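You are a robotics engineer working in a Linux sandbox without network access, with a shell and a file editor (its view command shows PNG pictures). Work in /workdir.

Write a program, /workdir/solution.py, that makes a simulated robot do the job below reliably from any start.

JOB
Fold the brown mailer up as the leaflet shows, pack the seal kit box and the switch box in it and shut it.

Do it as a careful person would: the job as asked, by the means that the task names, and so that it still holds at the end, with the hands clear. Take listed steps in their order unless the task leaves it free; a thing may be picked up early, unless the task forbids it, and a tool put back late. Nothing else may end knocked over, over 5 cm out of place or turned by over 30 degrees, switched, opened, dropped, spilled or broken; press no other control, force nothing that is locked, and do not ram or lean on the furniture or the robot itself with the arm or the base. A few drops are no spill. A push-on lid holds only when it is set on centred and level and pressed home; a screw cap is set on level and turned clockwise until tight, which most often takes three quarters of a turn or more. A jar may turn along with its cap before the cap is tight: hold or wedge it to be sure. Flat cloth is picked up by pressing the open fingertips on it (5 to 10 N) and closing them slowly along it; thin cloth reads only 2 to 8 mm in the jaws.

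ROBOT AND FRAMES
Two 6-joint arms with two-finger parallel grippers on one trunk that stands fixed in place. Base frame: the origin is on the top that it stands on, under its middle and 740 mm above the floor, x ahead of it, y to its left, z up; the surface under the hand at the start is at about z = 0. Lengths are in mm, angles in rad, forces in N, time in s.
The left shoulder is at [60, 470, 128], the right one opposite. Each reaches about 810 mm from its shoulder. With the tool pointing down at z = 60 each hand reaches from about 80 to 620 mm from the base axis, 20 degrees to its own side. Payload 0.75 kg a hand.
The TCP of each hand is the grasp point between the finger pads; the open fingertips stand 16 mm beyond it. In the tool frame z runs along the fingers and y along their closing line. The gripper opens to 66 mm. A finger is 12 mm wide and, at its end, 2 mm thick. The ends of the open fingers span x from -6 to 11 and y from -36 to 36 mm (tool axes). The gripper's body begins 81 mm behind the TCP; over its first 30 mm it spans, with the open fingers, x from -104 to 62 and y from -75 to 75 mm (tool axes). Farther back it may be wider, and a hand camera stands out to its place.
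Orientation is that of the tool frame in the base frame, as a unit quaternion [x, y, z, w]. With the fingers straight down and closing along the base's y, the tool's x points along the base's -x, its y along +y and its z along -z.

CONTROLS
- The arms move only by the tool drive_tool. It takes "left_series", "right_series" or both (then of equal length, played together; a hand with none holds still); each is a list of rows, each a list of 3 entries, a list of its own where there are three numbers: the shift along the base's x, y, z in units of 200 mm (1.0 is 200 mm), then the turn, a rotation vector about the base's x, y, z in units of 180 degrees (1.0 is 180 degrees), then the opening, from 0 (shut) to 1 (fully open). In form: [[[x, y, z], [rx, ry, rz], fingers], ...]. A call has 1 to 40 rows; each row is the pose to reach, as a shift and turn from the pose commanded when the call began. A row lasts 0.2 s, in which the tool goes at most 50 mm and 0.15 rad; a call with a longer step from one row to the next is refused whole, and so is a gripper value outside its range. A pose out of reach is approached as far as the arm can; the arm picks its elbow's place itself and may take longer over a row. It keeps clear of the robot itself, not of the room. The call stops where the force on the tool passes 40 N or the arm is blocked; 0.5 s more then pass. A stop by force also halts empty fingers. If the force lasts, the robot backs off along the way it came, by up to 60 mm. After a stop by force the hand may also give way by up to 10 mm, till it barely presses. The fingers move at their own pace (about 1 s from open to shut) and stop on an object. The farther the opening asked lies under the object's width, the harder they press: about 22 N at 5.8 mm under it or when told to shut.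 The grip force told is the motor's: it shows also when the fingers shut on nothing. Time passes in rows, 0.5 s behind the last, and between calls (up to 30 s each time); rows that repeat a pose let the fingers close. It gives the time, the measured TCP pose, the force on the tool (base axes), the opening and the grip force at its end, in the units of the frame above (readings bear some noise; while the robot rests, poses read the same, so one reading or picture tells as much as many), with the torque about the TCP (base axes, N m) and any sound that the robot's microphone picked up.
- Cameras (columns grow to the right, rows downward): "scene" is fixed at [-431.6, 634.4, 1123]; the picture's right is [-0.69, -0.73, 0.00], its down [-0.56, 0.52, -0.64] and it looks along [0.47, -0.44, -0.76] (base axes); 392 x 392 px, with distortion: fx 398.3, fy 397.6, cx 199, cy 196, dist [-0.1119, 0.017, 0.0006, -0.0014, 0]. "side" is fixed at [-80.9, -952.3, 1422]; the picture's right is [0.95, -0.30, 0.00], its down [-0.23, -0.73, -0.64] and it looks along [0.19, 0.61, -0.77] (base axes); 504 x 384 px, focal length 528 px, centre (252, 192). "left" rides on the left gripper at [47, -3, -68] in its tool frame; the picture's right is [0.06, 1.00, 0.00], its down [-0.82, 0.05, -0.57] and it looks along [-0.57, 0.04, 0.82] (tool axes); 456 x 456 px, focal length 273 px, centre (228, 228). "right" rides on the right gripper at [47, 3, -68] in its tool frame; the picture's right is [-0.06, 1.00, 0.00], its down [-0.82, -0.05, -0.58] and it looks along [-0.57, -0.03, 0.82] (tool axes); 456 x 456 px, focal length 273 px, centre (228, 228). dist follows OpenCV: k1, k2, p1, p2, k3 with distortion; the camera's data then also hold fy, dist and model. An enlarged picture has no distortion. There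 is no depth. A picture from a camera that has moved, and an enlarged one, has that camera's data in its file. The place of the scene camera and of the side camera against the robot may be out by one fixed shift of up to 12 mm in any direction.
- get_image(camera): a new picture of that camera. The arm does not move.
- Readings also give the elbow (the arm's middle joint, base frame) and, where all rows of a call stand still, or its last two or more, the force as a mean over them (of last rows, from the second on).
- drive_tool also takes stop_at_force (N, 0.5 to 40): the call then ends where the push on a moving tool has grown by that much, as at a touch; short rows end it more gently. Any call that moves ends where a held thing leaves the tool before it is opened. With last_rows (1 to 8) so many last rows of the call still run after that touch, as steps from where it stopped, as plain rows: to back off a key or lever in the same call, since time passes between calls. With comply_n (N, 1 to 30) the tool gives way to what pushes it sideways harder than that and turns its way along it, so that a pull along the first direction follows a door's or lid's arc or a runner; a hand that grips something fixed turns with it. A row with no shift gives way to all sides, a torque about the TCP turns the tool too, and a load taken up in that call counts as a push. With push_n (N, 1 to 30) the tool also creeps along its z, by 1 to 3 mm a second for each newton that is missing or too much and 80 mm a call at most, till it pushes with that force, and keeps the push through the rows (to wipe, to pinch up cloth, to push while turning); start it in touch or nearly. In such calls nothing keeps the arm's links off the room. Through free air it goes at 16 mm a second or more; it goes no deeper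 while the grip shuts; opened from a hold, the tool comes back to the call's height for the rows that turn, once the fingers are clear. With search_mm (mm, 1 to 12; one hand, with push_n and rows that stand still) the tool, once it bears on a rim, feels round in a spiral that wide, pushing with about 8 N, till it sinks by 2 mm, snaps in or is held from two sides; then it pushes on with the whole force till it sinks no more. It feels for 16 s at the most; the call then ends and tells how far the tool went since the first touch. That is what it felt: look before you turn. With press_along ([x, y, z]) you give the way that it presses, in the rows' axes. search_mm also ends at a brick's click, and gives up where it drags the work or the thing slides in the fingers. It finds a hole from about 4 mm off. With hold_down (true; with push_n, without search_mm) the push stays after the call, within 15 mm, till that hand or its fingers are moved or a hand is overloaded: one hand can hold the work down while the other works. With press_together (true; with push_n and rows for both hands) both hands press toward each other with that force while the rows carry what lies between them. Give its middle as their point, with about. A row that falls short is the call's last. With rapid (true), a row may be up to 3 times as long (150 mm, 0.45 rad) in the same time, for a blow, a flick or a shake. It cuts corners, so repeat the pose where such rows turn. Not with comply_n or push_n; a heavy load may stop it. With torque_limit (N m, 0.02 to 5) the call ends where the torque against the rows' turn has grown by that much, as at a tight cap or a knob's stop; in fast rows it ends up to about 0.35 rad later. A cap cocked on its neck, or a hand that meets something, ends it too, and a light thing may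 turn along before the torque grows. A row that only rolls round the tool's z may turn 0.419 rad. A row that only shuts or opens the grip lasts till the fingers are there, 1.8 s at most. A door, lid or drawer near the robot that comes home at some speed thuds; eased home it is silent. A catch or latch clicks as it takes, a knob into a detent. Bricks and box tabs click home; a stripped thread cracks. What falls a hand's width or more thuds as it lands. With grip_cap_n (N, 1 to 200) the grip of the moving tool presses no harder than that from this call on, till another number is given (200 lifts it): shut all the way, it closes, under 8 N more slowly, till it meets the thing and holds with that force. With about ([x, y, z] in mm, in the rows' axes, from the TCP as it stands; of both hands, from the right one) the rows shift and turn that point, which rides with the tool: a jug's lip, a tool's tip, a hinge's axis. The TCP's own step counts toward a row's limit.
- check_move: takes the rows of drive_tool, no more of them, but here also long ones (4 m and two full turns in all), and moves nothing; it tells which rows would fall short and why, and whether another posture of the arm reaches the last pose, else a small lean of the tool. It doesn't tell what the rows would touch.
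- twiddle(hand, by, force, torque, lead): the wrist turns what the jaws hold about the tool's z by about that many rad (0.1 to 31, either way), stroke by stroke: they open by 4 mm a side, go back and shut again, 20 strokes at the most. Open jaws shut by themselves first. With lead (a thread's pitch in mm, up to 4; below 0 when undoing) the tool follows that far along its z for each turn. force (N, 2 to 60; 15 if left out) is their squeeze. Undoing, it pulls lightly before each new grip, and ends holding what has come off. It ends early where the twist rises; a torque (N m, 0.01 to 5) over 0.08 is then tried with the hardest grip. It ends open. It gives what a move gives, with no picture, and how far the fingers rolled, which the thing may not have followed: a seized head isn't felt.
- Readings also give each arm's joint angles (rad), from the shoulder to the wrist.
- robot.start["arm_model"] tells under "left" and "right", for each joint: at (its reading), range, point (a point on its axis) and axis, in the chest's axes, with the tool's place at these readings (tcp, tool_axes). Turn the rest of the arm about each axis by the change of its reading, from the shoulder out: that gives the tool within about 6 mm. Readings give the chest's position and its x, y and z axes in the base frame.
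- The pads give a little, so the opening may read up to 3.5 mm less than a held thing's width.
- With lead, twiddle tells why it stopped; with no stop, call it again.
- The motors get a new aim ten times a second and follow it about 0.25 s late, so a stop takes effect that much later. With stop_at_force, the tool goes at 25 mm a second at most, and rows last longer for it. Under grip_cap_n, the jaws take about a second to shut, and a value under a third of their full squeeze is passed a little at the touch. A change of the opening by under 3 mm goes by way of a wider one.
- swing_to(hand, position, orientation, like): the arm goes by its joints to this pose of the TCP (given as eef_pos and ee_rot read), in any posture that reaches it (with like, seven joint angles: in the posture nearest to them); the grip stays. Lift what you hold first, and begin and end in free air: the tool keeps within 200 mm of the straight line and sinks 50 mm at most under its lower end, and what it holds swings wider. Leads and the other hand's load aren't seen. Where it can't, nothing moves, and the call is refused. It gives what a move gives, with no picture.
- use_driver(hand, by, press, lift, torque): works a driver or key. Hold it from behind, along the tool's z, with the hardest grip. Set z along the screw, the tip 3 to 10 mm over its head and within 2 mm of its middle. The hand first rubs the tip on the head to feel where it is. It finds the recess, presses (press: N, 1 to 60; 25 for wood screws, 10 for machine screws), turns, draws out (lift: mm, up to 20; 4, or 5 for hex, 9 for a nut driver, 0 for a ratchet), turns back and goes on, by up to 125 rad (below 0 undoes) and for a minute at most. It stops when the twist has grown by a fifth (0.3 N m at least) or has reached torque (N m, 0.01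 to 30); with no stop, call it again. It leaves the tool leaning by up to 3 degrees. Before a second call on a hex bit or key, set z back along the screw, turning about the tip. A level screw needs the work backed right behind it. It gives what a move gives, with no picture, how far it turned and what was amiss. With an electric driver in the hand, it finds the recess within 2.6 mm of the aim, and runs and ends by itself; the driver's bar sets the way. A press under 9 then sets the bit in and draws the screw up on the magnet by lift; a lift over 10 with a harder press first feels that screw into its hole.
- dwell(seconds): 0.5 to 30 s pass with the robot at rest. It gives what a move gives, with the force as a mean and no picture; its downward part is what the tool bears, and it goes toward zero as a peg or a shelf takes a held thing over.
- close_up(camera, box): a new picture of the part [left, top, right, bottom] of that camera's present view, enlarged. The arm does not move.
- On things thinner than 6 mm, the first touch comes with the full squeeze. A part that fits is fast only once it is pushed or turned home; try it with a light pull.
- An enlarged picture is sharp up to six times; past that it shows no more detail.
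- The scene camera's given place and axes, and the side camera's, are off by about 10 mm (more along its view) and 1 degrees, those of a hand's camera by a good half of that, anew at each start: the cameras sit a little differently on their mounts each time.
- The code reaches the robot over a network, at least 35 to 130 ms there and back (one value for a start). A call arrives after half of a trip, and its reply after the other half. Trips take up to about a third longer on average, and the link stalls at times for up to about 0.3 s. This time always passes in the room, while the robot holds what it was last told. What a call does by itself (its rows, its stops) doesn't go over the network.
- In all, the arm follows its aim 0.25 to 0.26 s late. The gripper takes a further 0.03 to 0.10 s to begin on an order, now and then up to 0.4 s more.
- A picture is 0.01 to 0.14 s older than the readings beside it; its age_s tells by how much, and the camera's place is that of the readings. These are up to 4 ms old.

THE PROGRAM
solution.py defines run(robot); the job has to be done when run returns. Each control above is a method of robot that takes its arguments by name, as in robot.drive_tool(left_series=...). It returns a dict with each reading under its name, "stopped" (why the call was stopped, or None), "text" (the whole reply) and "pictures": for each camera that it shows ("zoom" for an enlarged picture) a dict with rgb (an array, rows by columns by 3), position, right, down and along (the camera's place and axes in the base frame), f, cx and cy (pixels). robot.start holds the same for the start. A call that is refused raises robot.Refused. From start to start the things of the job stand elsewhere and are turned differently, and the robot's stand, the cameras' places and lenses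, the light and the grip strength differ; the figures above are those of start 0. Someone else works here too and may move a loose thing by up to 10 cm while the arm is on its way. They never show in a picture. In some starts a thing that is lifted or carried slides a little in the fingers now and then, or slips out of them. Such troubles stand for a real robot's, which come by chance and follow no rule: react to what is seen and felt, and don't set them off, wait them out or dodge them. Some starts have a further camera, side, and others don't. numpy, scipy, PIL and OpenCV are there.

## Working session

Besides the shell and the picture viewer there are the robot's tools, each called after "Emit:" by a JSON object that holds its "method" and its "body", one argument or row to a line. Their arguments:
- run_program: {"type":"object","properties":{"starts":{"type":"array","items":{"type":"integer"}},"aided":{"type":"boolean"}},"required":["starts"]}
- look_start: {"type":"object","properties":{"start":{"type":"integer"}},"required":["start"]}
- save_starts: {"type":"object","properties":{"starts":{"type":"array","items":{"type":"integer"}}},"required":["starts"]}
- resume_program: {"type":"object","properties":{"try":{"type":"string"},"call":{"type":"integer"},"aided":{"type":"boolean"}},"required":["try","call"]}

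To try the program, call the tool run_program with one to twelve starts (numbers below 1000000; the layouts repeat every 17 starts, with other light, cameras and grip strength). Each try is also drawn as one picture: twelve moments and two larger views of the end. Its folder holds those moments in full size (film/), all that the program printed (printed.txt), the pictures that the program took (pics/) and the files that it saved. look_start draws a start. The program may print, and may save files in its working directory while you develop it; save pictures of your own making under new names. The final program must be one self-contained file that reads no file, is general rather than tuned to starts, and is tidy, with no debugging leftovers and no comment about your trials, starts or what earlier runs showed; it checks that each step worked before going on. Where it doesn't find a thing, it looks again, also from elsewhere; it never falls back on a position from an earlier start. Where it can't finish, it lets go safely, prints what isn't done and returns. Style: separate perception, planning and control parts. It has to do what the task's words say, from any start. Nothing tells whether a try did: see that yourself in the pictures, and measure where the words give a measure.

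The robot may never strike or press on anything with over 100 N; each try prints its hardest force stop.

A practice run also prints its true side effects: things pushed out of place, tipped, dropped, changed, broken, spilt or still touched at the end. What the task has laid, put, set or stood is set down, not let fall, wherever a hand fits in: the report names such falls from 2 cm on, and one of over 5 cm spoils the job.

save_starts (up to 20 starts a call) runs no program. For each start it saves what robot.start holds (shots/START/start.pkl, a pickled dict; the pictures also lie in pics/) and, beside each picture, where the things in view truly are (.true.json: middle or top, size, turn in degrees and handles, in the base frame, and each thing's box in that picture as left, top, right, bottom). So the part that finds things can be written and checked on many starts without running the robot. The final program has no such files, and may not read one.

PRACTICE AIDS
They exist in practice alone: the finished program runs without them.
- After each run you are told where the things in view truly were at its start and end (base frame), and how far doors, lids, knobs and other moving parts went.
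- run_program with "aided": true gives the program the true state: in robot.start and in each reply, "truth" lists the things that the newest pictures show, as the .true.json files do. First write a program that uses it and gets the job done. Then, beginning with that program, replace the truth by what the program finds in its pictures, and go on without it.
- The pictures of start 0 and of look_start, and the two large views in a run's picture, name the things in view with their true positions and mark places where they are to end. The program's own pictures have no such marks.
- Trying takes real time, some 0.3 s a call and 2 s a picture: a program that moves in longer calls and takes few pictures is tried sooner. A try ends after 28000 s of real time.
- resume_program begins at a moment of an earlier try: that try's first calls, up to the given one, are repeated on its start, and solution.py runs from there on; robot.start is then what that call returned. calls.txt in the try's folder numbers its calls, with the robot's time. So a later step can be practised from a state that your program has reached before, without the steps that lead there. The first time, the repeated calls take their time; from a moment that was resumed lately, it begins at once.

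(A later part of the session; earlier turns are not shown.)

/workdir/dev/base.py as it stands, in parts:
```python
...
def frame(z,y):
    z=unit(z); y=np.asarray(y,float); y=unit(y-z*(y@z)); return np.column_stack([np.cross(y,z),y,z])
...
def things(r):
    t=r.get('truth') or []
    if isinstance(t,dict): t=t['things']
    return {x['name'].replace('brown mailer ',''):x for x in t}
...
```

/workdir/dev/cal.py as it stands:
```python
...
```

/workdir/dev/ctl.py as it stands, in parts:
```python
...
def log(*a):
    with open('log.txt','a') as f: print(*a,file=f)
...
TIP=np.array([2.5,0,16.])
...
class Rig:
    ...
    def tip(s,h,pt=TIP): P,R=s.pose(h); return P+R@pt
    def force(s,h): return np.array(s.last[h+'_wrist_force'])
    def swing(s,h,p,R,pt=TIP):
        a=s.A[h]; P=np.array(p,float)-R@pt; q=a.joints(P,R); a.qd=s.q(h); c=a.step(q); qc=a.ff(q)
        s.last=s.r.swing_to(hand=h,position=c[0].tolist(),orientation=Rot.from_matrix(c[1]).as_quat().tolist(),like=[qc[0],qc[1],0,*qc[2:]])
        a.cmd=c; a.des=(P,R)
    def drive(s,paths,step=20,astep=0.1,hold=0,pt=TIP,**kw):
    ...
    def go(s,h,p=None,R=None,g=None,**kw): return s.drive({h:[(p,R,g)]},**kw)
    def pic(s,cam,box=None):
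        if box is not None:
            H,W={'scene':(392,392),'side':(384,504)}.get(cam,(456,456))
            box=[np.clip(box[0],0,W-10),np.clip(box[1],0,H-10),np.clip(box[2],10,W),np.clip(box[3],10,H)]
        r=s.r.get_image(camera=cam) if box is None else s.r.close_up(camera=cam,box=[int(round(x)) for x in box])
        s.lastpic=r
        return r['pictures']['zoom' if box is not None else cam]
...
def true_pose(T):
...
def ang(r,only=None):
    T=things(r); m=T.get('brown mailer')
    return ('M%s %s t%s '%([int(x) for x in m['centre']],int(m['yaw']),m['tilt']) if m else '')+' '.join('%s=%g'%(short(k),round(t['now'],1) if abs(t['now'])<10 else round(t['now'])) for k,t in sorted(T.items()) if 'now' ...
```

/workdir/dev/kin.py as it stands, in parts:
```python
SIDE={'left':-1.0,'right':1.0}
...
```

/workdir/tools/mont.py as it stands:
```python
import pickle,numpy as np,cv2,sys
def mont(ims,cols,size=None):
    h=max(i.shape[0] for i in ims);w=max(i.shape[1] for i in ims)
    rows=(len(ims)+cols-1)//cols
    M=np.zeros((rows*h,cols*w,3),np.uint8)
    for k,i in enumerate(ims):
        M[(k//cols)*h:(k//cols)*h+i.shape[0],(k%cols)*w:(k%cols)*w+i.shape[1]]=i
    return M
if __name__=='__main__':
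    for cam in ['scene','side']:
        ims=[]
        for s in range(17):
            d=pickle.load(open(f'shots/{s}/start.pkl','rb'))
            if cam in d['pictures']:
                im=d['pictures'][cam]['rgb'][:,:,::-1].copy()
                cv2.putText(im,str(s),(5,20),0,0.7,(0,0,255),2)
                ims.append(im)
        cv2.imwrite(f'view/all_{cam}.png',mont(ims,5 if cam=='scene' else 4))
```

```bash
cd /workdir; cat dev/e4.py; cat dev/cal.py; cat tools/pnp.py tools/kfit.py tools/lib.py tools/show.py tools/mk.sh
```

```text
def run(robot):
    S=4 if things(robot.start)['brown mailer']['centre'][0]>155 else 11
    B=Rig(robot,{h:CAL[S,h]['x'] for h in SIDE}); B.fixed=robot.start['pictures']
    c,M=true_pose(things(robot.start)); W=lambda u,v,w: c+M@[u,v,w]; Wi=lambda P: M.T@(P-c)
    def tool(z,y): return M@frame(z,y)
    def st(tag,h,pt=TIP): log('%.0f'%B.last['time'],tag,Wi(B.tip(h,pt)),B.force(h).round(),ang(B.last))
    B.swing('right',[300,-300,200],frame([0,0,-1],[0,1,0]))
    t=np.radians(15); RL=tool([0,-np.sin(t),-np.cos(t)],[0,1,0])
    B.swing('left',W(40,85,80),RL); B.drive({'left':[(W(40,85,20),None,0),(W(40,85,4),)]},step=10)
    B.A['left'].load=np.array([0,0,-20]); B.go('left'); st('Lf','left')
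    F=np.array([2.5,-33.5,16]); A=B.A['right']
    for tilt,u,vh,r,fr,rot in [(15,90,-95,57,8,1),(15,90,-95,57,8,1)] if S==11 else [(10,90,-95,57,12,0),(10,90,-95,57,12,0)]:
        def RR(t): t=np.radians(t); return tool([0,np.sin(t),-np.cos(t)],[0,1,0])
        log('== tilt',tilt,u)
        B.go('right',W(u,vh-r-5,60),RR(tilt),pt=F)
        B.drive({'right':[(W(u,vh-r-5,8),),(W(u,vh-r-5,4),),(W(u,vh-r-5,0.5),)]},pt=F); st('R','right',F)
        B.pic('right')
        B.go('right',W(u,vh-r,0.5),pt=F,step=2); A.load=M@[0,fr,0]; B.go('right',pt=F); st('in','right',F)
        for a in (8,16,24,32,40,50):
            ar=np.radians(a); A.load=M@[0,fr*np.cos(ar),-fr*np.sin(ar)]
            B.drive({'right':[(W(u,vh-r*np.cos(ar),r*np.sin(ar)),RR(tilt-rot*a*.8))]},pt=F,step=4); st('Ra%d'%a,'right',F)
            if a==16: B.pic('right',[60,100,200,240])
        B.pic('right'); A.load=np.zeros(3)
        B.go('right',B.tip('right',F)+M@[0,-30,25],pt=F); st('rel','right',F)
        for k in range(2): B.last=robot.dwell(seconds=3); st('dwell','right',F)
    pickle.dump(B.hist,open('hist.pkl','wb'))
CAL={(4, 'left'):{'x': [-0.00459, 0.00227, 0.00079, 0.01938, 0.0123, -0.015, -0.00559, 0.00249, 0.00031, -6.27225, 2.61101, 9.71247, -0.00154, -0.0029, 0.00013, 2.92148, 0.79819, -0.80556]},
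(4, 'right'):{'x': [-0.02345, -0.00605, -0.00494, 0.07458, -0.04591, 0.01665, 0.00988, 0.00836, 0.00029, -3.69387, 2.68784, 4.43581, 0.00312, 0.00681, -0.00052, -11.3445, -3.78186, -0.62621]},
(8, 'left'):{'x': [0.00761, -0.00337, -0.00417, -0.02402, 0.00674, -0.00304, 0.00679, 0.0077, 0.00046, -11.71087, -2.98596, 6.72531, 0.00129, 0.00472, -0.00021, 0.0121, -1.99075, -1.24423]},
(8, 'right'):{'x': [-0.0101, 0.00184, 0.00307, 0.03365, -0.01837, -0.08356, 0.00259, 0.00177, -0.00149, 6.93721, -1.61062, -2.02059, 0.00121, -0.0024, -0.00027, -1.93693, -1.35898, 0.1882]},
(11, 'left'):{'x': [0.01668, 0.0004, 0.00169, -0.04997, -0.03899, -0.01572, 0.01357, 0.00199, 0.00066, -1.64069, -0.45572, -0.87027, 0.00146, 0.00075, -0.00041, -6.56074, -2.34564, -0.04272]},
(11, 'right'):{'x': [0.00658, 0.00202, 0.0018, -0.01775, 0.02286, -0.01839, 0.00218, 0.00251, -0.00064, -1.56755, -0.47196, -4.39398, -0.00565, -0.00492, 0.00018, 5.94088, 0.40914, 0.28411]}}
exec(open('/workdir/tools/lib.py').read()); exec(open('/workdir/dev/blank.py').read())
from scipy.ndimage import map_coordinates
def sample_poly(poly,ds,hole=False):
    poly=np.array(poly,float); a=poly; b=np.roll(poly,-1,0)
    area=(a[:,0]*b[:,1]-a[:,1]*b[:,0]).sum(); sg=np.sign(area)*(-1 if hole else 1)
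    P=[];N=[];I=[]
    for i,(x,y) in enumerate(zip(a,b)):
        L=np.linalg.norm(y-x)
        if L<4: continue
        n=max(1,int(L/ds)); t=(np.arange(n)+.5)/n; d=(y-x)/L
        P.append(x+t[:,None]*(y-x)); N.append(np.tile([d[1]*sg,-d[0]*sg],(n,1))); I+= [i]*n
    return np.vstack(P),np.vstack(N),np.array(I)
SP,SN,SI=sample_poly(OUT,4)
for k,s_ in enumerate(SLOTS):
    a,b,i=sample_poly(s_,3,True); SP=np.vstack([SP,a]); SN=np.vstack([SN,b]); SI=np.r_[SI,1000+10*k+i]
def masks(rgb):
    f=cv2.GaussianBlur(rgb.astype(np.float32),(0,0),0.8); r,g,b=f[...,0],f[...,1],f[...,2]
    s=r+g+b+15
    card=((r-g)/s>0.005)&((r-b)/s>0.07)&((g-b)/s>0.025)&(r>60)&((r-g)/s<0.13)
    green=((g-r)/s>0.04)&((g-b)/s>0.0)&(g>35)
    return card,green
def camR(p): 
    M=np.column_stack([p['right'],p['down'],p['along']]); U,_,V=np.linalg.svd(M); return U@V
def prj(p,Rc,t,P):
    d=(P-t)@Rc; z=np.maximum(d[:,2],1e-3)
    return np.stack([p['cx']+p['f']*d[:,0]/z,p['cy']+p['f']*d[:,1]/z],1),d[:,2]
def coarse(p,c,R,card,green,rng=40):
    Rc=camR(p); t=p['position']; H,W=card.shape
    best=None; S=card.astype(np.float32)-green
    for roll in np.radians([-6,-3,0,3,6]):
        R2=Rc@rotz(roll)
        ys,xs=np.mgrid[-rng:H+rng:2,-rng:W+rng:2]
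        d=np.stack([(xs+.5-p['cx'])/p['f'],(ys+.5-p['cy'])/p['f'],np.ones_like(xs)],-1)@R2.T
        k=(3-t[2])/np.minimum(d[...,2],-1e-6); X=(t+d*k[...,None]-c)@R
        m=cv2.remap(TEMPL,((X[...,0]+200)).astype(np.float32),((X[...,1]+300)).astype(np.float32),cv2.INTER_LINEAR)*2-1
        sc=cv2.matchTemplate(m.astype(np.float32),S[::2,::2].astype(np.float32),cv2.TM_CCORR)
        j,i=np.unravel_index(sc.argmax(),sc.shape)
        if best is None or sc.max()>best[0]: best=(sc.max(),R2@roty((2*i-rng)/p['f']/1.15)@rotx(-(2*j-rng)/p['f']/1.15))
    return best[1]
TEMPL=np.zeros((600,560),np.float32); cv2.fillPoly(TEMPL,[np.round((OUT+[200,300])*8).astype(np.int32)],1,shift=3)
def match(p,Rc,t,P,N,red,card,green,w):
    x,z=prj(p,Rc,t,P); x2,_=prj(p,Rc,t,P+N*0.5); T3=np.cross([0,0,1],N); x3,_=prj(p,Rc,t,P+T3*.5)
    tg=x3-x; tg/=np.linalg.norm(tg,axis=1)[:,None]+1e-9; n=np.stack([tg[:,1],-tg[:,0]],1); n*=np.sign(((x2-x)*n).sum(1))[:,None]
    H,W=red.shape; ok=(z>20)&(x[:,0]>3)&(x[:,0]<W-3)&(x[:,1]>3)&(x[:,1]<H-3)
    s=np.arange(-w-3,w+3.01,.5); X=x[:,None]+n[:,None]*s[None,:,None]-.5
    sm=lambda im,o=1: map_coordinates(im,[X[...,1],X[...,0]],order=o,mode='nearest')
    r=sm(red); cd=sm(card.astype(np.float32),0); gr=sm(green.astype(np.float32),0)
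    g=(r[:,4:-8]-r[:,8:-4])/(r[:,4:-8]+r[:,8:-4]+20); ss=s[6:-6]
    g2=(r[:,5:-7]-r[:,7:-5])
    val=(cd[:,:-12]>0)&(g>0.1)
    sc=np.where(val,g2,0)*np.exp(-.5*(ss/(w*.8))**2); k=sc.argmax(1); ar=np.arange(len(k)); ok&=sc[ar,k]>5
    k=np.clip(k,1,len(ss)-2); a,b,cc=g2[ar,k-1],g2[ar,k],g2[ar,k+1]; dd=np.clip(.5*(a-cc)/np.minimum(a-2*b+cc,-1e-3),-1,1)*.5
    off=ss[k]+dd
    return ok,x+n*off[:,None],n
def finger_mask(rgb):
    f=cv2.GaussianBlur(rgb.astype(np.float32),(0,0),1); dark=(f.max(2)-f.min(2)<14)&(f.max(2)<110)
    dark=cv2.morphologyEx(dark.astype(np.uint8),cv2.MORPH_OPEN,np.ones((9,9),np.uint8))
    return cv2.dilate(dark,np.ones((9,9),np.uint8))>0
def fit(p,c,R,docoarse=True):
    card,green=masks(p['rgb']); red=p['rgb'][...,0].astype(np.float32); fm=finger_mask(p['rgb'])
    Rc=coarse(p,c,R,card,green) if docoarse else camR(p); t=p['position'].copy(); t0=t.copy()
    P=c+np.c_[SP,np.full(len(SP),3.)]@R.T; N=np.c_[SN,np.zeros(len(SN))]@R.T
    for w in (16,12,8,6,4,3,2.5,2):
        P[:,2]=np.where(((t-P)*N).sum(1)>0,2.0,3.0)
        ok,m,n=match(p,Rc,t,P,N,red,card,green,w)
        mi=np.clip(m.astype(int),0,[red.shape[1]-1,red.shape[0]-1]); ok&=~fm[mi[:,1],mi[:,0]]
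        for it in range(4):
            def res(d): return ((prj(p,rm(d[:3])@Rc,t+d[3:],P[ok])[0]-m[ok])*n[ok]).sum(1)
            r=res(np.zeros(6)); J=np.stack([(res(e*h)-r)/h for e,h in zip(np.eye(6),[1e-4]*3+[1e-2]*3)],1)
            wt=1/(1+(r/(w*.3))**2)**2; A=J.T@(J*wt[:,None]); b=-J.T@(wt*r)
            lam=np.r_[[1]*3,[w*w/300.]*3]; pr=np.r_[0,0,0,t-t0]
            d=np.linalg.solve(A+np.diag(lam),b-lam*pr); Rc=rm(d[:3])@Rc; t=t+d[3:]
    inl=np.abs(r)<1
    return dict(Rc=Rc,t=t,n=inl.sum(),frac=inl.mean(),rms=np.sqrt((r[inl]**2).mean()),idx=np.where(ok)[0],m=m[ok],nn=n[ok],r=r,P=P[ok],cov=np.linalg.inv(A+np.diag(lam)))
def draw(p,Rc,t,c,R):
    im=np.ascontiguousarray(p['rgb'][:,:,::-1]); x,z=prj(p,Rc,t,c+np.c_[OUT,np.full(len(OUT),3)]@R.T)
    for k in range(len(x)):
        if z[k]>10 and z[k-1]>10: cv2.line(im,tuple(((x[k]-.5)*8).astype(int)),tuple(((x[k-1]-.5)*8).astype(int)),(0,0,255),1,cv2.LINE_AA,3)
    return im
if __name__=='__main__':
    out={}
    for s in (4,8,11):
        D=pickle.load(open(f'runs/005_start{s}/calib.pkl','rb')); c,R=true_pose(D['T']); out[s]=[]
        for i,d in enumerate(D['data']):
            if d['cam']=='scene': continue
            p=d['pic']; F=fit(p,c,R); F.update(cam=d['cam'],last=d['last'],pic={k:v for k,v in p.items() if k!='rgb'},c=c,R=R,i=i); out[s].append(F)
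            if s==4: print(i,d['cam'],F['n'],round(F['frac'],2),round(F['rms'],2),F['t']-p['position'],np.degrees(rv(F['Rc']@camR(p).T)),np.sqrt(np.diag(F['cov'])[3:]))
    pickle.dump(out,open('fits.pkl','wb'))
exec(open('/workdir/tools/pnp.py').read().rsplit("if __name__",1)[0])
from scipy.optimize import least_squares
np.set_printoptions(precision=2,linewidth=200)
out=pickle.load(open('fits.pkl','rb'))
def gtorque(h,q):
    P,R,pts,ax=fk_all(h,q); S,E,W=pts[0],pts[2],pts[3]
    ms=[(0.79,(S+E)/2+(E-S)*0.2,1),(0.32,E+(W-E)*.35,2),(0.41,E+(W-E)*.84,3),(0.115,W+R[:,2]*47,4),(0.42,W+R@[-34,0,95],5),(0.18,W+R@[0,0,145],5)]
    tau=np.zeros(6)
    for m,c,k in ms:
        for j in range(k+1): tau[j]+=ax[j]@np.cross((c-pts[j])/1000,[0,0,-9.81*m])
    return tau
sets=[]; ST={s:pickle.load(open(f'shots/{s}/start.pkl','rb')) for s in out}
for s in out:
    for h in ('left','right'):
        L=[]
        for F in out[s]:
            if F['cam']!=h or F['n']<100 or F['frac']<0.7: continue
            l=ST[s]; P=np.array(l[h+'_eef_pos']); R=Rot.from_quat(l[h+'_ee_rot']).as_matrix()
            F['mp']=R.T@(l['pictures'][h]['position']-P); F['mR']=R.T@camR(l['pictures'][h])
            R=camR(F['pic'])@F['mR'].T; P=F['pic']['position']-R@F['mp']; F['q']=ik(h,P,R); F['tau']=gtorque(h,F['q'])
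            F['Wh']=np.linalg.cholesky(np.linalg.inv(F['cov']*1.0+np.diag([.001**2]*3+[.3**2]*3))).T
            L.append(F)
        sets.append((s,h,L)); print(s,h,len(L),L[0]['mp'],rv(L[0]['mR']))
def model(h,F,x,mode):
    dq=x[:6].copy()
    if 'c' in mode: dq+=x[18:24]*F['tau']
    if 'b' in mode: dq+=x[24:30]*np.tanh(F['tau']/0.03)
    if 's' in mode: dq+=x[30:36]*F['q']
    P,R=fk(h,F['q']+dq); S=np.array([60,-470*SIDE[h],0])
    t=P+R@(F['mp']+x[9:12]); Rc=R@rm(x[6:9])@F['mR']
    if 'B' in mode: t=S+rm(x[12:15])@(t-S)+x[15:18]; Rc=rm(x[12:15])@Rc
    return t,Rc
if __name__=='__main__':
  for mode in ['','c','cb','cbB','cbs']:
    print('mode',mode)
    for s,h,L in sets:
        sig=np.r_[[.05]*6,[.02]*3,[6]*3,[.01]*3,[5]*3,[.02]*6,[.02]*6,[.02]*6]
        def res(x,raw=False):
            r=[]
            for F in L:
                t,Rc=model(h,F,x,mode); e=np.r_[rv(F['Rc']@Rc.T),F['t']-t]
                r.append(e if raw else F['Wh']@e)
            return np.array(r) if raw else np.r_[np.concatenate(r),x/sig]
        o=least_squares(res,np.zeros(36),x_scale=sig,loss='soft_l1'); e=res(o.x,True); x=o.x
        print(s,h[0],'cost %.0f'%o.cost,'rms deg',np.degrees(e[:,:3].std(0)),'mm',e[:,3:].std(0),'dq',np.degrees(x[:6]),'mount',np.degrees(x[6:9]),x[9:12])
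        if mode: print('        c',np.degrees(x[18:24]),'b',np.degrees(x[24:30]),'base',np.degrees(x[12:15]),x[15:18],'s',x[30:36]*100)
exec(open('/workdir/dev/base.py').read()); exec(open('/workdir/dev/kin.py').read())
import sys,glob,os; sys.path.insert(0,'/workdir/tools')
from mont import mont
def true_pose(T):
    c=np.array(T['brown mailer']['centre'][:2],float)
    A=[];Bb=[]
    ref={'brown mailer':(0,0),'back wall':(95.5,0),'lid':(189.6,0),'tuck flap':(279.7,0),'left outer wall':(0,132.4),'right outer wall':(0,-132.4),'left wall top':(0,169.9),'right wall top':(0,-169.9),'left inner wall':(0,206.5),'right inner wall':(0,-206.5),'left lid wing':(189.6,112.5),'right lid wing':(189.6,-112.5),'left back ear':(94.5,122.3),'right back ear':(94.5,-122.3),'front wall':(-95.5,0)}
    for k,x in ref.items():
        if k in T: A.append(x);Bb.append(T[k]['centre'][:2])
    A=np.array(A);Bb=np.array(Bb,float); a=A-A.mean(0); b=Bb-Bb.mean(0)
    th=np.arctan2((a[:,0]*b[:,1]-a[:,1]*b[:,0]).sum(),(a*b).sum()); R=rotz(th)
    t=Bb.mean(0)-R[:2,:2]@A.mean(0)
    return np.array([t[0],t[1],0]),R
def rectify(p,c,R,z=3,ppm=2,ur=(-150,330),vr=(-270,270)):
    us=np.arange(ur[1],ur[0],-1/ppm); vs=np.arange(vr[1],vr[0],-1/ppm)
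    U,V=np.meshgrid(us,vs,indexing='ij'); P=c+U[...,None]*R[:,0]+V[...,None]*R[:,1]+z*R[:,2]
    m=proj(p,P).astype(np.float32)
    return cv2.remap(np.ascontiguousarray(p['rgb'][:,:,::-1]),m[...,0]-0.5,m[...,1]-0.5,cv2.INTER_CUBIC)
exec(open('/workdir/dev/ctl.py').read())
def jac(h,q):
    P,R,pts,ax=fk_all(h,q); return np.array([np.r_[np.cross(a,(P-p)/1000),a] for p,a in zip(pts,ax)]).T
def rundir(n): return sorted(glob.glob(f'/workdir/runs/{int(n):03d}_*'))[0]
import sys,glob,cv2,os; sys.path.insert(0,'/workdir/tools')
from mont import mont
# usage: show.py run cols scale [pattern|indices]
run=sorted(glob.glob(f'/workdir/runs/{int(sys.argv[1]):03d}_*'))[0]
cols=int(sys.argv[2]); sc=float(sys.argv[3])
fs=sorted(f for f in glob.glob(run+'/pics/*.png') if not os.path.basename(f).startswith('000'))
if len(sys.argv)>4:
    a=sys.argv[4]
    if a[0].isalpha(): fs=[f for f in fs if any(x in os.path.basename(f) for x in a.split(','))]
    else: fs=eval('fs['+a+']')
if len(sys.argv)>5: fs=eval('fs['+sys.argv[5]+']')
ims=[]
for f in fs:
    im=cv2.resize(cv2.imread(f),None,fx=sc,fy=sc,interpolation=cv2.INTER_AREA)
    cv2.putText(im,os.path.basename(f)[:-4],(3,14),0,0.45,(0,0,255),1); ims.append(im)
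print(len(ims)); cv2.imwrite('/workdir/view/a.png',mont(ims,cols))
#!/bin/bash
cd /workdir; cat "$@" > solution.py
```

View /workdir/start0/pics/000_scene.png

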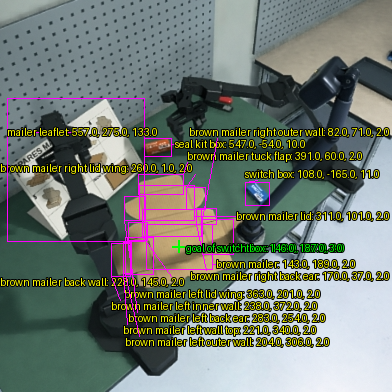

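```bash
cd /workdir; ls runs/010_start11 runs/010_start11/* | head -60; ls view; cat shots/11/pics/*scene*.true.json 2>/dev/null | head -c 3000; ls shots/11 shots/11/*
```

```text
runs/010_start11/calls.txt
runs/010_start11/film.png
runs/010_start11/log.txt
runs/010_start11/printed.txt
runs/010_start11/solution.py

runs/010_start11:
calls.txt
film
film.png
log.txt
pics
printed.txt
solution.py

runs/010_start11/film:
00_0s.png
01_0s.png
02_7s.png
03_7s.png
04_7s.png
05_12s.png
06_12s.png
07_18s.png
08_18s.png
09_18s.png
10_20s.png
11_20s.png

runs/010_start11/pics:
000_left.json
000_left.png
000_right.json
000_right.png
000_scene.json
000_scene.png
000_side.json
000_side.png
009_right.json
009_right.png
015_zoom.json
015_zoom.png
a.png
all_scene.png
all_side.png
{"time_s": 0.0, "things": [{"name": "brown mailer", "centre": [149.0, 117.0, 2.0], "size": [196.0, 123.0, 3.0], "yaw": -73.0, "tilt": 0, "foot_top_z": [0.0, 3.0], "box": [107, 143, 165, 188]}, {"name": "seal kit box", "centre": [509.0, -143.0, 10.0], "size": [100.0, 50.0, 20.0], "yaw": 15.0, "tilt": 0, "foot_top_z": [0.0, 20.0], "box": [243, 176, 275, 201]}, {"name": "brown mailer inside", "top": [153.0, 118.0, 3.0], "size": [152.0, 96.0], "yaw": -73.0}, {"name": "switch box", "centre": [363.0, -149.0, 11.0], "size": [85.0, 45.0, 21.0], "yaw": 144.0, "tilt": 0, "foot_top_z": [0.0, 21.0], "box": [204, 191, 233, 210]}, {"name": "brown mailer lid", "centre": [330.0, 173.0, 2.0], "moves": "turns", "axis": [0.3, -0.95, 0.0], "pivot": [273.0, 156.0, 2.0], "now": -0.0, "shut_open": [90.0, 0.0], "box": [154, 127, 205, 163]}, {"name": "brown mailer back wall", "centre": [240.0, 146.0, 2.0], "moves": "turns", "axis": [0.3, -0.95, 0.0], "pivot": [208.0, 135.0, 2.0], "now": -0.0, "shut_open": [90.0, 0.0], "box": [137, 137, 181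, 172]}, {"name": "brown mailer tuck flap", "centre": [416.0, 200.0, 2.0], "handles": [[438.0, 207.0, 2.0]], "moves": "turns", "axis": [0.3, -0.95, 0.0], "pivot": [387.0, 191.0, 2.0], "now": -0.0, "shut_open": [90.0, 0.0], "box": [180, 123, 216, 149]}, {"name": "brown mailer left lid wing", "centre": [297.0, 281.0, 2.0], "handles": [[301.0, 309.0, 2.0]], "moves": "turns", "axis": [0.95, 0.3, 0.0], "pivot": [302.0, 256.0, 2.0], "now": 0.0, "shut_open": [90.0, 0.0], "box": [153, 122, 177, 138]}, {"name": "brown mailer right lid wing", "centre": [364.0, 66.0, 2.0], "handles": [[383.0, 46.0, 2.0]], "moves": "turns", "axis": [-0.95, -0.3, 0.0], "pivot": [354.0, 90.0, 2.0], "now": 0.0, "shut_open": [90.0, 0.0], "box": [180, 150, 210, 166]}, {"name": "brown mailer left back ear", "centre": [202.0, 262.0, 2.0], "handles": [[192.0, 282.0, 2.0]], "moves": "turns", "axis": [0.95, 0.3, 0.0], "pivot": [213.0, 236.0, 2.0], "now": 0.0, "shut_open": [90.0, 0.0], "box": [131, 131, 152, 144]}, {"name": "brown mailer right back ear", "centre": [275.0, 28.0, 2.0], "handles": [[278.0, 6.0, 2.0]], "moves": "turns", "axis": [-0.95, -0.3, 0.0], "pivot": [269.0, 55.0, 2.0], "now": 0.0, "shut_open": [90.0, 0.0], "box": [166, 164, 186, 181]}, {"name": "mailer leaflet", "centre": [542.0, 269.0, 133.0], "size": [420.0, 193.0, 265.0], "yaw": -80.0, "tilt": 0, "foot_top_z": [0.0, 265.0], "box": [177, 34, 273, 156]}, {"name": "brown mailer left outer wall", "centre": [110.0, 244.0, 2.0], "moves": "turns", "axis": [0.95, 0.3, 0.0], "pivot": [120.0, 211.0, 2.0], "now": 0.0, "shut_open": [90.0, 0.0], "box": [99, 135, 136, 157]}, {"name": "brown mailer right outer wall", "centre": [188.0, -9.0, 2.0], "moves": "turns", "axis": [-0.95, -0.3, 0.0], "pivot": [178.0, 23.0, 2.0], "now": 0.0, "shut_open": [90.0,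 0.0], "box": [134, 172, 176, 199]}, {"name": "brown mailer left wall top", "centre": [98.0, 279.0, 2.0], "moves": "turns", "axis": [0.95, 0.3, 0.0], "pivot": [100.0, 276shots/11/start.pkl

shots/11:
pics
start.pkl

shots/11/pics:
000_left.json
000_left.png
000_left.true.json
000_right.json
000_right.png
000_right.true.json
000_scene.json
000_scene.png
000_scene.true.json
000_side.json
000_side.png
000_side.true.json
```

```bash
cd /workdir; cat > dev/e5.py <<'EOF'
def run(robot):
    S=4 if things(robot.start)['brown mailer']['centre'][0]>155 else 11
    B=Rig(robot,{h:CAL[S,h]['x'] for h in SIDE}); B.fixed=robot.start['pictures']
    h='left'; A=B.A[h]
    def st(tag,pt=TIP): log('%.0f'%B.last['time'],tag,Wi(B.tip(h,pt)),B.force(h).round(),'gap',B.last[h+'_finger_gap'],B.last[h+'_grip_force'],ang(B.last))
    B.swing('right',[300,-300,200],frame([0,0,-1],[0,1,0]))
    first=True
    for u,vh,r,amax in [(203,87,58.4,55),(90,95,57,35)]:
        c,M=true_pose(things(B.last)); W=lambda u,v,w: c+M@[u,v,w]; Wi=lambda P: M.T@(P-c)
        def RR(t): t=np.radians(t); return M@frame([0,np.sin(t),-np.cos(t)],[0,1,0])
        F=np.array([2.5,-33.5,16]); vi=vh+r+4-67
        t0=-2.2
        if first: B.swing(h,W(u,vi,80),RR(t0),pt=F); first=False
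        else: B.go(h,W(u,vi,80),RR(t0),1.0,pt=F)
        B.drive({h:[(W(u,vi,15),),(W(u,vi,7),),(W(u,vi,3),)]},pt=F); st('down',F)
        A.load=np.array([0,0,-14.]); B.go(h,pt=F); st('load',F); B.pic(h)
        F=np.array([2.5,-31.5,16])
        A.des=(W(u,vi+2,3)-RR(t0)@F,RR(t0))
        B.go(h,None,None,(63-2.5)/66,pt=F,hold=2,grip_cap_n=6); st('grip',F)
        for a in range(10,amax+6,10):
            a=min(a,amax)
            B.go(h,W(u,vi+2,3+2*np.sin(np.radians(a))),RR(t0+a),pt=F,astep=.05); st('a%d'%a,F)
            if a==30: B.pic(h)
        B.pic(h)
        B.go(h,None,None,1.0,pt=F,hold=2); st('open',F)
        A.load=np.zeros(3); B.go(h,B.tip(h,F)+[0,0,40],pt=F); st('up',F)
        for k in range(3): B.last=robot.dwell(seconds=3); st('dwell',F)
EOF
tools/mk.sh dev/base.py dev/kin.py dev/cal.py dev/ctl.py dev/e5.py
```

```text
(no output)
```

Emit:
{"method": "run_program", "body": {
  "starts": [11],
  "aided": true
}}

```text
start 11: the program ran to its end; ended at 56 s after 35 calls; force stops 0; side effects: none; picture: runs/011_start11/film.png
truly, at the start (base frame, mm): brown mailer middle [149.0, 117.0, 2.0], turned -73.0 degrees; seal kit box middle [509.0, -143.0, 10.0], turned 15.0 degrees; brown mailer inside top [153.0, 118.0, 3.0], turned -73.0 degrees; switch box middle [363.0, -149.0, 11.0], turned 144.0 degrees; brown mailer lid middle [330.0, 173.0, 2.0], turned to -0.0 degrees (shut 90.0, open 0.0); brown mailer back wall middle [240.0, 146.0, 2.0], turned to -0.0 degrees (shut 90.0, open 0.0); brown mailer tuck flap middle [416.0, 200.0, 2.0], turned to -0.0 degrees (shut 90.0, open 0.0); brown mailer left lid wing middle [297.0, 281.0, 2.0], turned to 0.0 degrees (shut 90.0, open 0.0); brown mailer right lid wing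 middle [364.0, 66.0, 2.0], turned to 0.0 degrees (shut 90.0, open 0.0); brown mailer left back ear middle [202.0, 262.0, 2.0], turned to 0.0 degrees (shut 90.0, open 0.0); brown mailer right back ear middle [275.0, 28.0, 2.0], turned to 0.0 degrees (shut 90.0, open 0.0); mailer leaflet middle [542.0, 269.0, 133.0], turned -80.0 degrees; brown mailer left outer wall middle [110.0, 244.0, 2.0], turned to 0.0 degrees (shut 90.0, open 0.0); brown mailer right outer wall middle [188.0, -9.0, 2.0], turned to 0.0 degrees (shut 90.0, open 0.0); brown mailer left wall top middle [98.0, 279.0, 2.0], turned to 0.0 degrees (shut 90.0, open 0.0); brown mailer right wall top middle [200.0, -45.0, 2.0], turned to 0.0 degrees (shut 90.0, open 0.0)
truly, at the end (base frame, mm): brown mailer middle [149.0, 118.0, 2.0], turned -72.0 degrees; seal kit box middle [509.0, -143.0, 10.0], turned 15.0 degrees; brown mailer inside top [153.0, 120.0, 3.0], turned -72.0 degrees; switch box middle [363.0, -149.0, 11.0], turned 144.0 degrees; brown mailer left back ear middle [202.0, 264.0, 2.0], turned to 1.0 degrees (shut 90.0, open 0.0); brown mailer left lid wing middle [296.0, 283.0, 3.0], turned to 3.6 degrees (shut 90.0, open 0.0); brown mailer left outer wall middle [109.0, 245.0, 2.0], turned to 0.0 degrees (shut 90.0, open 0.0); brown mailer back wall middle [240.0, 147.0, 2.0], turned to 0.0 degrees (shut 90.0, open 0.0); brown mailer left wall top middle [98.0, 280.0, 2.0], turned to -0.0 degrees (shut 90.0, open 0.0); brown mailer left inner wall middle [87.0, 316.0, 2.0], turned to -0.0 degrees (shut 90.0, open 0.0); brown mailer lid middle [330.0, 176.0, 2.0], turned to 0.0 degrees (shut 90.0, open 0.0); brown mailer left front ear middle [22.0, 207.0, 2.0], turned to 0.0 degrees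 (shut 90.0, open 0.0); brown mailer tuck flap middle [416.0, 203.0, 2.0], turned to 0.2 degrees (shut 90.0, open 0.0); brown mailer front wall middle [58.0, 90.0, 2.0], turned to -0.0 degrees (shut 90.0, open 0.0); brown mailer right back ear middle [276.0, 30.0, 2.0], turned to 0.0 degrees (shut 90.0, open 0.0); brown mailer right lid wing middle [364.0, 69.0, 2.0], turned to 0.0 degrees (shut 90.0, open 0.0)
truly, parts that move: brown mailer lid turns from 90 (shut) to 0 (open) degrees: -0 at the start, -0 to 0.1 on the way, 0 at the end; brown mailer back wall turns from 90 (shut) to 0 (open) degrees: -0 at the start, -0 to -0 on the way, 0 at the end; brown mailer tuck flap turns from 90 (shut) to 0 (open) degrees: -0 at the start, -0 to 0.2 on the way, 0.2 at the end; brown mailer left lid wing turns from 90 (shut) to 0 (open) degrees: 0 at the start, 0 to 20.9 on the way, 3.6 at the end; brown mailer right lid wing turns from 90 (shut) to 0 (open) degrees: 0 at the start, 0 to 0 on the way, 0 at the end; brown mailer left back ear turns from 90 (shut) to 0 (open) degrees: 0 at the start, 0 to 1 on the way, 1 at the end; brown mailer right back ear turns from 90 (shut) to 0 (open) degrees: 0 at the start, 0 to 0 on the way, 0 at the end; brown mailer left outer wall turns from 90 (shut) to 0 (open) degrees: 0 at the start, 0 to 0 on the way, 0 at the end
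```

```bash
cd /workdir; cat runs/011*/log.txt; python tools/show.py 11 3 1
```

```text
6 down [202.5  82.7   3. ] [ 1. -1.  2.] gap 66.0 0.1 M[149, 117, 2] -73 t0 
7 load [202.7  83.4   2.5] [ 1. -3. 10.] gap 66.0 0.1 M[149, 117, 2] -73 t0 
8 grip [202.7  84.7   2.6] [ 1. -3. 11.] gap 61.8 5.0 M[149, 118, 2] -72 t0 
10 a10 [203.   84.4   2.7] [-2.  4.  5.] gap 60.2 2.6 M[149, 118, 2] -72 t0 llw=11
11 a20 [202.9  84.    3.1] [-4.  5.  5.] gap 60.4 1.4 M[149, 118, 2] -72 t0 llw=21
12 a30 [203.1  83.9   2.7] [-3.  5.  8.] gap 59.1 0.0 M[149, 118, 2] -72 t0 llw=3.6
14 a40 [202.8  84.1   2.3] [-3.  6.  6.] gap 59.2 0.0 M[149, 118, 2] -72 t0 llw=3.6
16 a50 [202.3  83.1   2.2] [-3.  6.  7.] gap 58.9 0.1 M[149, 118, 2] -73 t0 llw=3.6
17 a55 [202.4  81.5   2.8] [-4.  6.  8.] gap 58.9 0.1 M[149, 118, 2] -73 t0 llw=3.6
18 open [202.3  83.1   4.2] [-5.  7. 12.] gap 64.0 0.0 M[149, 118, 2] -73 t0 llw=3.6
19 up [202.8  81.8  44.8] [ 0.  1. -2.] gap 66.0 0.0 M[149, 118, 2] -73 t0 llw=3.6
23 dwell [202.7  80.2  46. ] [ 1.  0. -2.] gap 66.0 0.1 M[149, 118, 2] -73 t0 llw=3.6
26 dwell [203.1  79.4  47.6] [ 0. -0. -2.] gap 66.0 0.0 M[149, 118, 2] -73 t0 llw=3.6
30 dwell [203.5  79.1  48.9] [ 0. -1. -1.] gap 66.0 0.1 M[149, 118, 2] -73 t0 llw=3.6
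34 down [89.4 88.1  3. ] [0. 2. 7.] gap 65.5 0.0 M[149, 118, 2] -73 t0 llw=3.6
36 load [89.5 88.1  2.9] [ 1.  0. 22.] gap 65.3 0.1 M[149, 118, 2] -73 t0 llw=3.6
37 grip [89.5 89.7  2.9] [ 1. -1. 16.] gap 64.0 4.2 M[149, 118, 2] -73 t0 llw=3.6
38 a10 [89.4 89.6  3.2] [-3.  3.  8.] gap 60.0 0.1 M[149, 120, 2] -72 t0 lbe=1 llw=3.6
40 a20 [89.8 89.8  3.1] [-2.  4.  8.] gap 59.6 0.0 M[149, 120, 2] -72 t0 lbe=1 llw=3.6
41 a30 [89.8 89.3  3. ] [-3.  4.  8.] gap 59.5 0.1 M[149, 120, 2] -72 t0 lbe=1 llw=3.6
42 a35 [89.8 89.9  2.8] [-2.  5.  6.] gap 59.5 0.1 M[149, 120, 2] -72 t0 lbe=1 llw=3.6
44 open [90.1 91.   4.2] [-3.  6. 12.] gap 64.0 0.0 M[149, 119, 2] -72 t0 lbe=1 llw=3.6
45 up [89.7 89.6 44.7] [-1. -0. -3.] gap 65.9 0.0 M[149, 118, 2] -72 t0 lbe=1 llw=3.6
49 dwell [89.8 88.7 46.5] [ 1. -1. -2.] gap 65.9 0.1 M[149, 118, 2] -72 t0 lbe=1 llw=3.6
52 dwell [89.8 88.6 47.1] [ 1. -2. -1.] gap 65.9 0.0 M[149, 118, 2] -72 t0 lbe=1 llw=3.6
56 dwell [89.9 88.1 47.8] [ 1. -2. -1.] gap 65.9 0.1 M[149, 118, 2] -72 t0 lbe=1 llw=3.6
6
```

View /workdir/view/a.png

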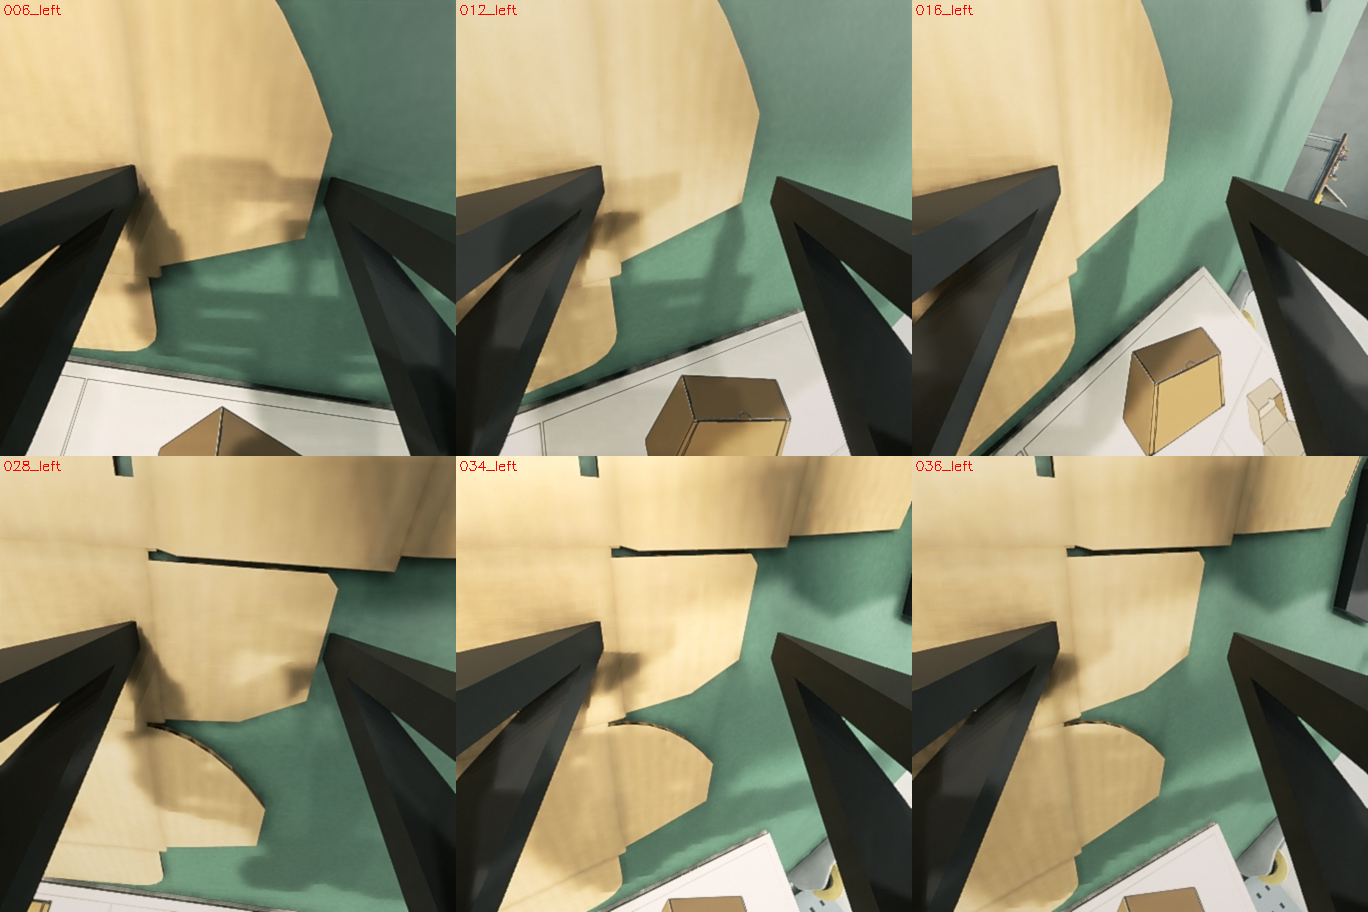

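```bash
cd /workdir; cat > dev/e5.py <<'EOF'
def run(robot):
    S=4 if things(robot.start)['brown mailer']['centre'][0]>155 else 11
    B=Rig(robot,{h:CAL[S,h]['x'] for h in SIDE}); B.fixed=robot.start['pictures']
    h='left'; A=B.A[h]
    def st(tag,pt=TIP): log('%.0f'%B.last['time'],tag,Wi(B.tip(h,pt)),B.force(h).round(),'gap',B.last[h+'_finger_gap'],B.last[h+'_grip_force'],ang(B.last))
    B.swing('right',[300,-300,200],frame([0,0,-1],[0,1,0]))
    first=True
    for u,vh,r,amax,cap in [(203,87,58.4,[50],4),(90,95,57,[30],4),(90,95,57,[45,58],5)]:
        c,M=true_pose(things(B.last)); W=lambda u,v,w: c+M@[u,v,w]; Wi=lambda P: M.T@(P-c)
        def RR(t): t=np.radians(t); return M@frame([0,np.sin(t),-np.cos(t)],[0,1,0])
        F=np.array([2.5,-33.5,16]); vi=vh+r+2-67
        t0=-2.4
        if first: B.swing(h,W(u,vi,80),RR(t0),pt=F); first=False
        else: B.go(h,W(u,vi,80),RR(t0),1.0,pt=F)
        B.drive({h:[(W(u,vi,15),),(W(u,vi,7),),(W(u,vi,3),)]},pt=F); st('down',F)
        A.load=np.array([0,0,-20.]); B.go(h,pt=F); st('load',F)
        F=np.array([2.5,-32.5,16])
        B.go(h,None,None,0.7,pt=F,hold=2,grip_cap_n=cap); st('grip',F)
        for a in amax:
            B.go(h,W(u,vi+1,3+2*np.sin(np.radians(a))),RR(t0+a),pt=F,astep=.1); st('a%d'%a,F)
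        B.pic(h)
        B.go(h,None,None,1.0,pt=F,hold=2); st('open',F)
        A.load=np.zeros(3); B.go(h,B.tip(h,F)+M@[0,10,40],pt=F); st('up',F)
        for k in range(2): B.last=robot.dwell(seconds=3); st('dwell',F)
EOF
tools/mk.sh dev/base.py dev/kin.py dev/cal.py dev/ctl.py dev/e5.py
```

```text
(no output)
```

Emit:
{"method": "run_program", "body": {
  "starts": [11],
  "aided": true
}}

```text
start 11: the program ran to its end; ended at 73 s after 32 calls; force stops 0; side effects: none; picture: runs/012_start11/film.png
truly, at the start (base frame, mm): brown mailer middle [149.0, 117.0, 2.0], turned -73.0 degrees; seal kit box middle [509.0, -143.0, 10.0], turned 15.0 degrees; brown mailer inside top [153.0, 118.0, 3.0], turned -73.0 degrees; switch box middle [363.0, -149.0, 11.0], turned 144.0 degrees; brown mailer lid middle [330.0, 173.0, 2.0], turned to -0.0 degrees (shut 90.0, open 0.0); brown mailer back wall middle [240.0, 146.0, 2.0], turned to -0.0 degrees (shut 90.0, open 0.0); brown mailer tuck flap middle [416.0, 200.0, 2.0], turned to -0.0 degrees (shut 90.0, open 0.0); brown mailer left lid wing middle [297.0, 281.0, 2.0], turned to 0.0 degrees (shut 90.0, open 0.0); brown mailer right lid wing middle [364.0, 66.0, 2.0], turned to 0.0 degrees (shut 90.0, open 0.0); brown mailer left back ear middle [202.0, 262.0, 2.0], turned to 0.0 degrees (shut 90.0, open 0.0); brown mailer right back ear middle [275.0, 28.0, 2.0], turned to 0.0 degrees (shut 90.0, open 0.0); mailer leaflet middle [542.0, 269.0, 133.0], turned -80.0 degrees; brown mailer left outer wall middle [110.0, 244.0, 2.0], turned to 0.0 degrees (shut 90.0, open 0.0); brown mailer right outer wall middle [188.0, -9.0, 2.0], turned to 0.0 degrees (shut 90.0, open 0.0); brown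 mailer left wall top middle [98.0, 279.0, 2.0], turned to 0.0 degrees (shut 90.0, open 0.0); brown mailer right wall top middle [200.0, -45.0, 2.0], turned to 0.0 degrees (shut 90.0, open 0.0)
truly, at the end (base frame, mm): brown mailer middle [151.0, 108.0, 2.0], turned -73.0 degrees; seal kit box middle [509.0, -143.0, 10.0], turned 15.0 degrees; brown mailer inside top [154.0, 109.0, 3.0], turned -73.0 degrees; switch box middle [363.0, -149.0, 11.0], turned 144.0 degrees; brown mailer left back ear middle [205.0, 249.0, 16.0], turned to 31.0 degrees (shut 90.0, open 0.0); brown mailer left outer wall middle [111.0, 234.0, 2.0], turned to 0.1 degrees (shut 90.0, open 0.0); brown mailer left lid wing middle [298.0, 272.0, 2.0], turned to 0.3 degrees (shut 90.0, open 0.0); brown mailer left wall top middle [100.0, 270.0, 2.0], turned to -0.0 degrees (shut 90.0, open 0.0); brown mailer back wall middle [242.0, 136.0, 2.0], turned to -0.0 degrees (shut 90.0, open 0.0); brown mailer left inner wall middle [89.0, 305.0, 2.0], turned to -0.0 degrees (shut 90.0, open 0.0); brown mailer lid middle [331.0, 164.0, 2.0], turned to 0.0 degrees (shut 90.0, open 0.0); brown mailer left front ear middle [24.0, 196.0, 2.0], turned to 0.1 degrees (shut 90.0, open 0.0); brown mailer tuck flap middle [417.0, 191.0, 2.0], turned to 0.2 degrees (shut 90.0, open 0.0); brown mailer front wall middle [60.0, 79.0, 2.0], turned to 0.0 degrees (shut 90.0, open 0.0); brown mailer right back ear middle [277.0, 19.0, 2.0], turned to 0.0 degrees (shut 90.0, open 0.0); brown mailer right lid wing middle [365.0, 57.0, 2.0], turned to 0.1 degrees (shut 90.0, open 0.0)
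truly, parts that move: brown mailer lid turns from 90 (shut) to 0 (open) degrees: -0 at the start, -0 to 0.1 on the way, 0 at the end; brown mailer back wall turns from 90 (shut) to 0 (open) degrees: -0 at the start, -0 to 0.1 on the way, -0 at the end; brown mailer tuck flap turns from 90 (shut) to 0 (open) degrees: -0 at the start, -0 to 0.2 on the way, 0.2 at the end; brown mailer left lid wing turns from 90 (shut) to 0 (open) degrees: 0 at the start, 0 to 0.3 on the way, 0.3 at the end; brown mailer right lid wing turns from 90 (shut) to 0 (open) degrees: 0 at the start, 0 to 0.1 on the way, 0.1 at the end; brown mailer left back ear turns from 90 (shut) to 0 (open) degrees: 0 at the start, 0 to 67.3 on the way, 31 at the end; brown mailer right back ear turns from 90 (shut) to 0 (open) degrees: 0 at the start, 0 to 0 on the way, 0 at the end; brown mailer left outer wall turns from 90 (shut) to 0 (open) degrees: 0 at the start, 0 to 0.2 on the way, 0.1 at the end
```

```bash
cd /workdir; cat runs/012*/log.txt; python tools/show.py 12 3 0.8
```

```text
6 down [203.   81.1   3.2] [ 1. -1.  2.] gap 66.0 0.1 M[149, 117, 2] -73 t0 
7 load [203.4  81.1   2.9] [ 3. -3. 18.] gap 65.5 0.1 M[149, 117, 2] -73 t0 
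13 grip [202.7  82.7   2.3] [ 0. -1. 19.] gap 64.2 4.9 M[149, 118, 2] -73 t0 
16 a50 [198.2  77.1  -2.8] [-2.  2.  1.] gap 45.4 0.1 M[148, 117, 2] -72 t0 
18 open [199.4  79.2   2.7] [-5.  7. 17.] gap 62.7 0.0 M[148, 117, 2] -72 t0 llw=0.3
19 up [197.6  90.4  43. ] [ 4. -3. -2.] gap 65.5 0.1 M[148, 117, 2] -72 t0 llw=0.3
22 dwell [196.7  91.6  43.6] [ 3. -3. -2.] gap 65.5 0.1 M[148, 117, 2] -72 t0 llw=0.3
26 dwell [196.6  91.8  44.1] [ 2. -3. -2.] gap 65.5 0.0 M[148, 117, 2] -72 t0 llw=0.3
30 down [87.8 86.5  2.8] [0. 1. 4.] gap 65.4 0.0 M[148, 117, 2] -72 t0 llw=0.3
31 load [88.3 86.2  2.8] [ 1. -1. 15.] gap 65.7 0.6 M[148, 117, 2] -72 t0 llw=0.3
37 grip [88.4 87.2  2.7] [ 1. -2. 14.] gap 64.3 3.2 M[148, 118, 2] -72 t0 llw=0.3
39 a30 [88.5 85.3  0.8] [-3.  3.  4.] gap 51.5 0.1 M[148, 118, 2] -72 t0 lbe=9.5 llw=0.3
41 open [89.1 88.6  3. ] [-3.  9. 21.] gap 63.2 0.1 M[149, 114, 2] -72 t0 lbe=9.5 llw=0.3
42 up [89.7 97.9 42.3] [-0. -1. -3.] gap 65.8 0.2 M[150, 113, 2] -72 t0 lbe=9.5 llw=0.3
46 dwell [90.4 96.8 44.4] [-0. -1. -3.] gap 65.8 0.1 M[150, 113, 2] -72 t0 lbe=9.5 llw=0.3
49 dwell [91.  96.5 44.8] [-0. -0. -3.] gap 65.8 0.0 M[150, 113, 2] -72 t0 lbe=9.5 llw=0.3
53 down [90.1 86.5  3.5] [ 0. -0.  3.] gap 65.8 0.1 M[150, 113, 2] -72 t0 lbe=9.5 llw=0.3
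54 load [90.1 87.4  2.9] [ 3. -4. 14.] gap 65.9 0.0 M[150, 113, 2] -72 t0 lbe=9.5 llw=0.3
60 grip [90.2 88.4  2.9] [ 2. -1. 18.] gap 62.4 5.2 M[149, 115, 2] -72 t0 lbe=9.4 llw=0.3
62 a45 [90.  86.9  1.4] [-2.  8. 10.] gap 57.5 3.0 M[149, 115, 2] -72 t0 lbe=59 llw=0.3
63 a58 [89.7 85.3  0.1] [-2.  7.  7.] gap 52.2 4.6 M[150, 108, 2] -73 t0 lbe=67 llw=0.3
65 open [89.7 87.5  3.3] [-3. 10. 18.] gap 63.2 0.0 M[150, 108, 2] -73 t0 lbe=31 llw=0.3
66 up [89.5 97.4 44. ] [ 2. -5. -1.] gap 65.8 0.1 M[151, 108, 2] -73 t0 lbe=31 llw=0.3
70 dwell [89.3 98.4 44.6] [ 1. -3. -2.] gap 65.8 0.0 M[151, 108, 2] -73 t0 lbe=31 llw=0.3
73 dwell [89.6 99.3 45.1] [ 1. -3. -2.] gap 65.8 0.1 M[151, 108, 2] -73 t0 lbe=31 llw=0.3
3
```

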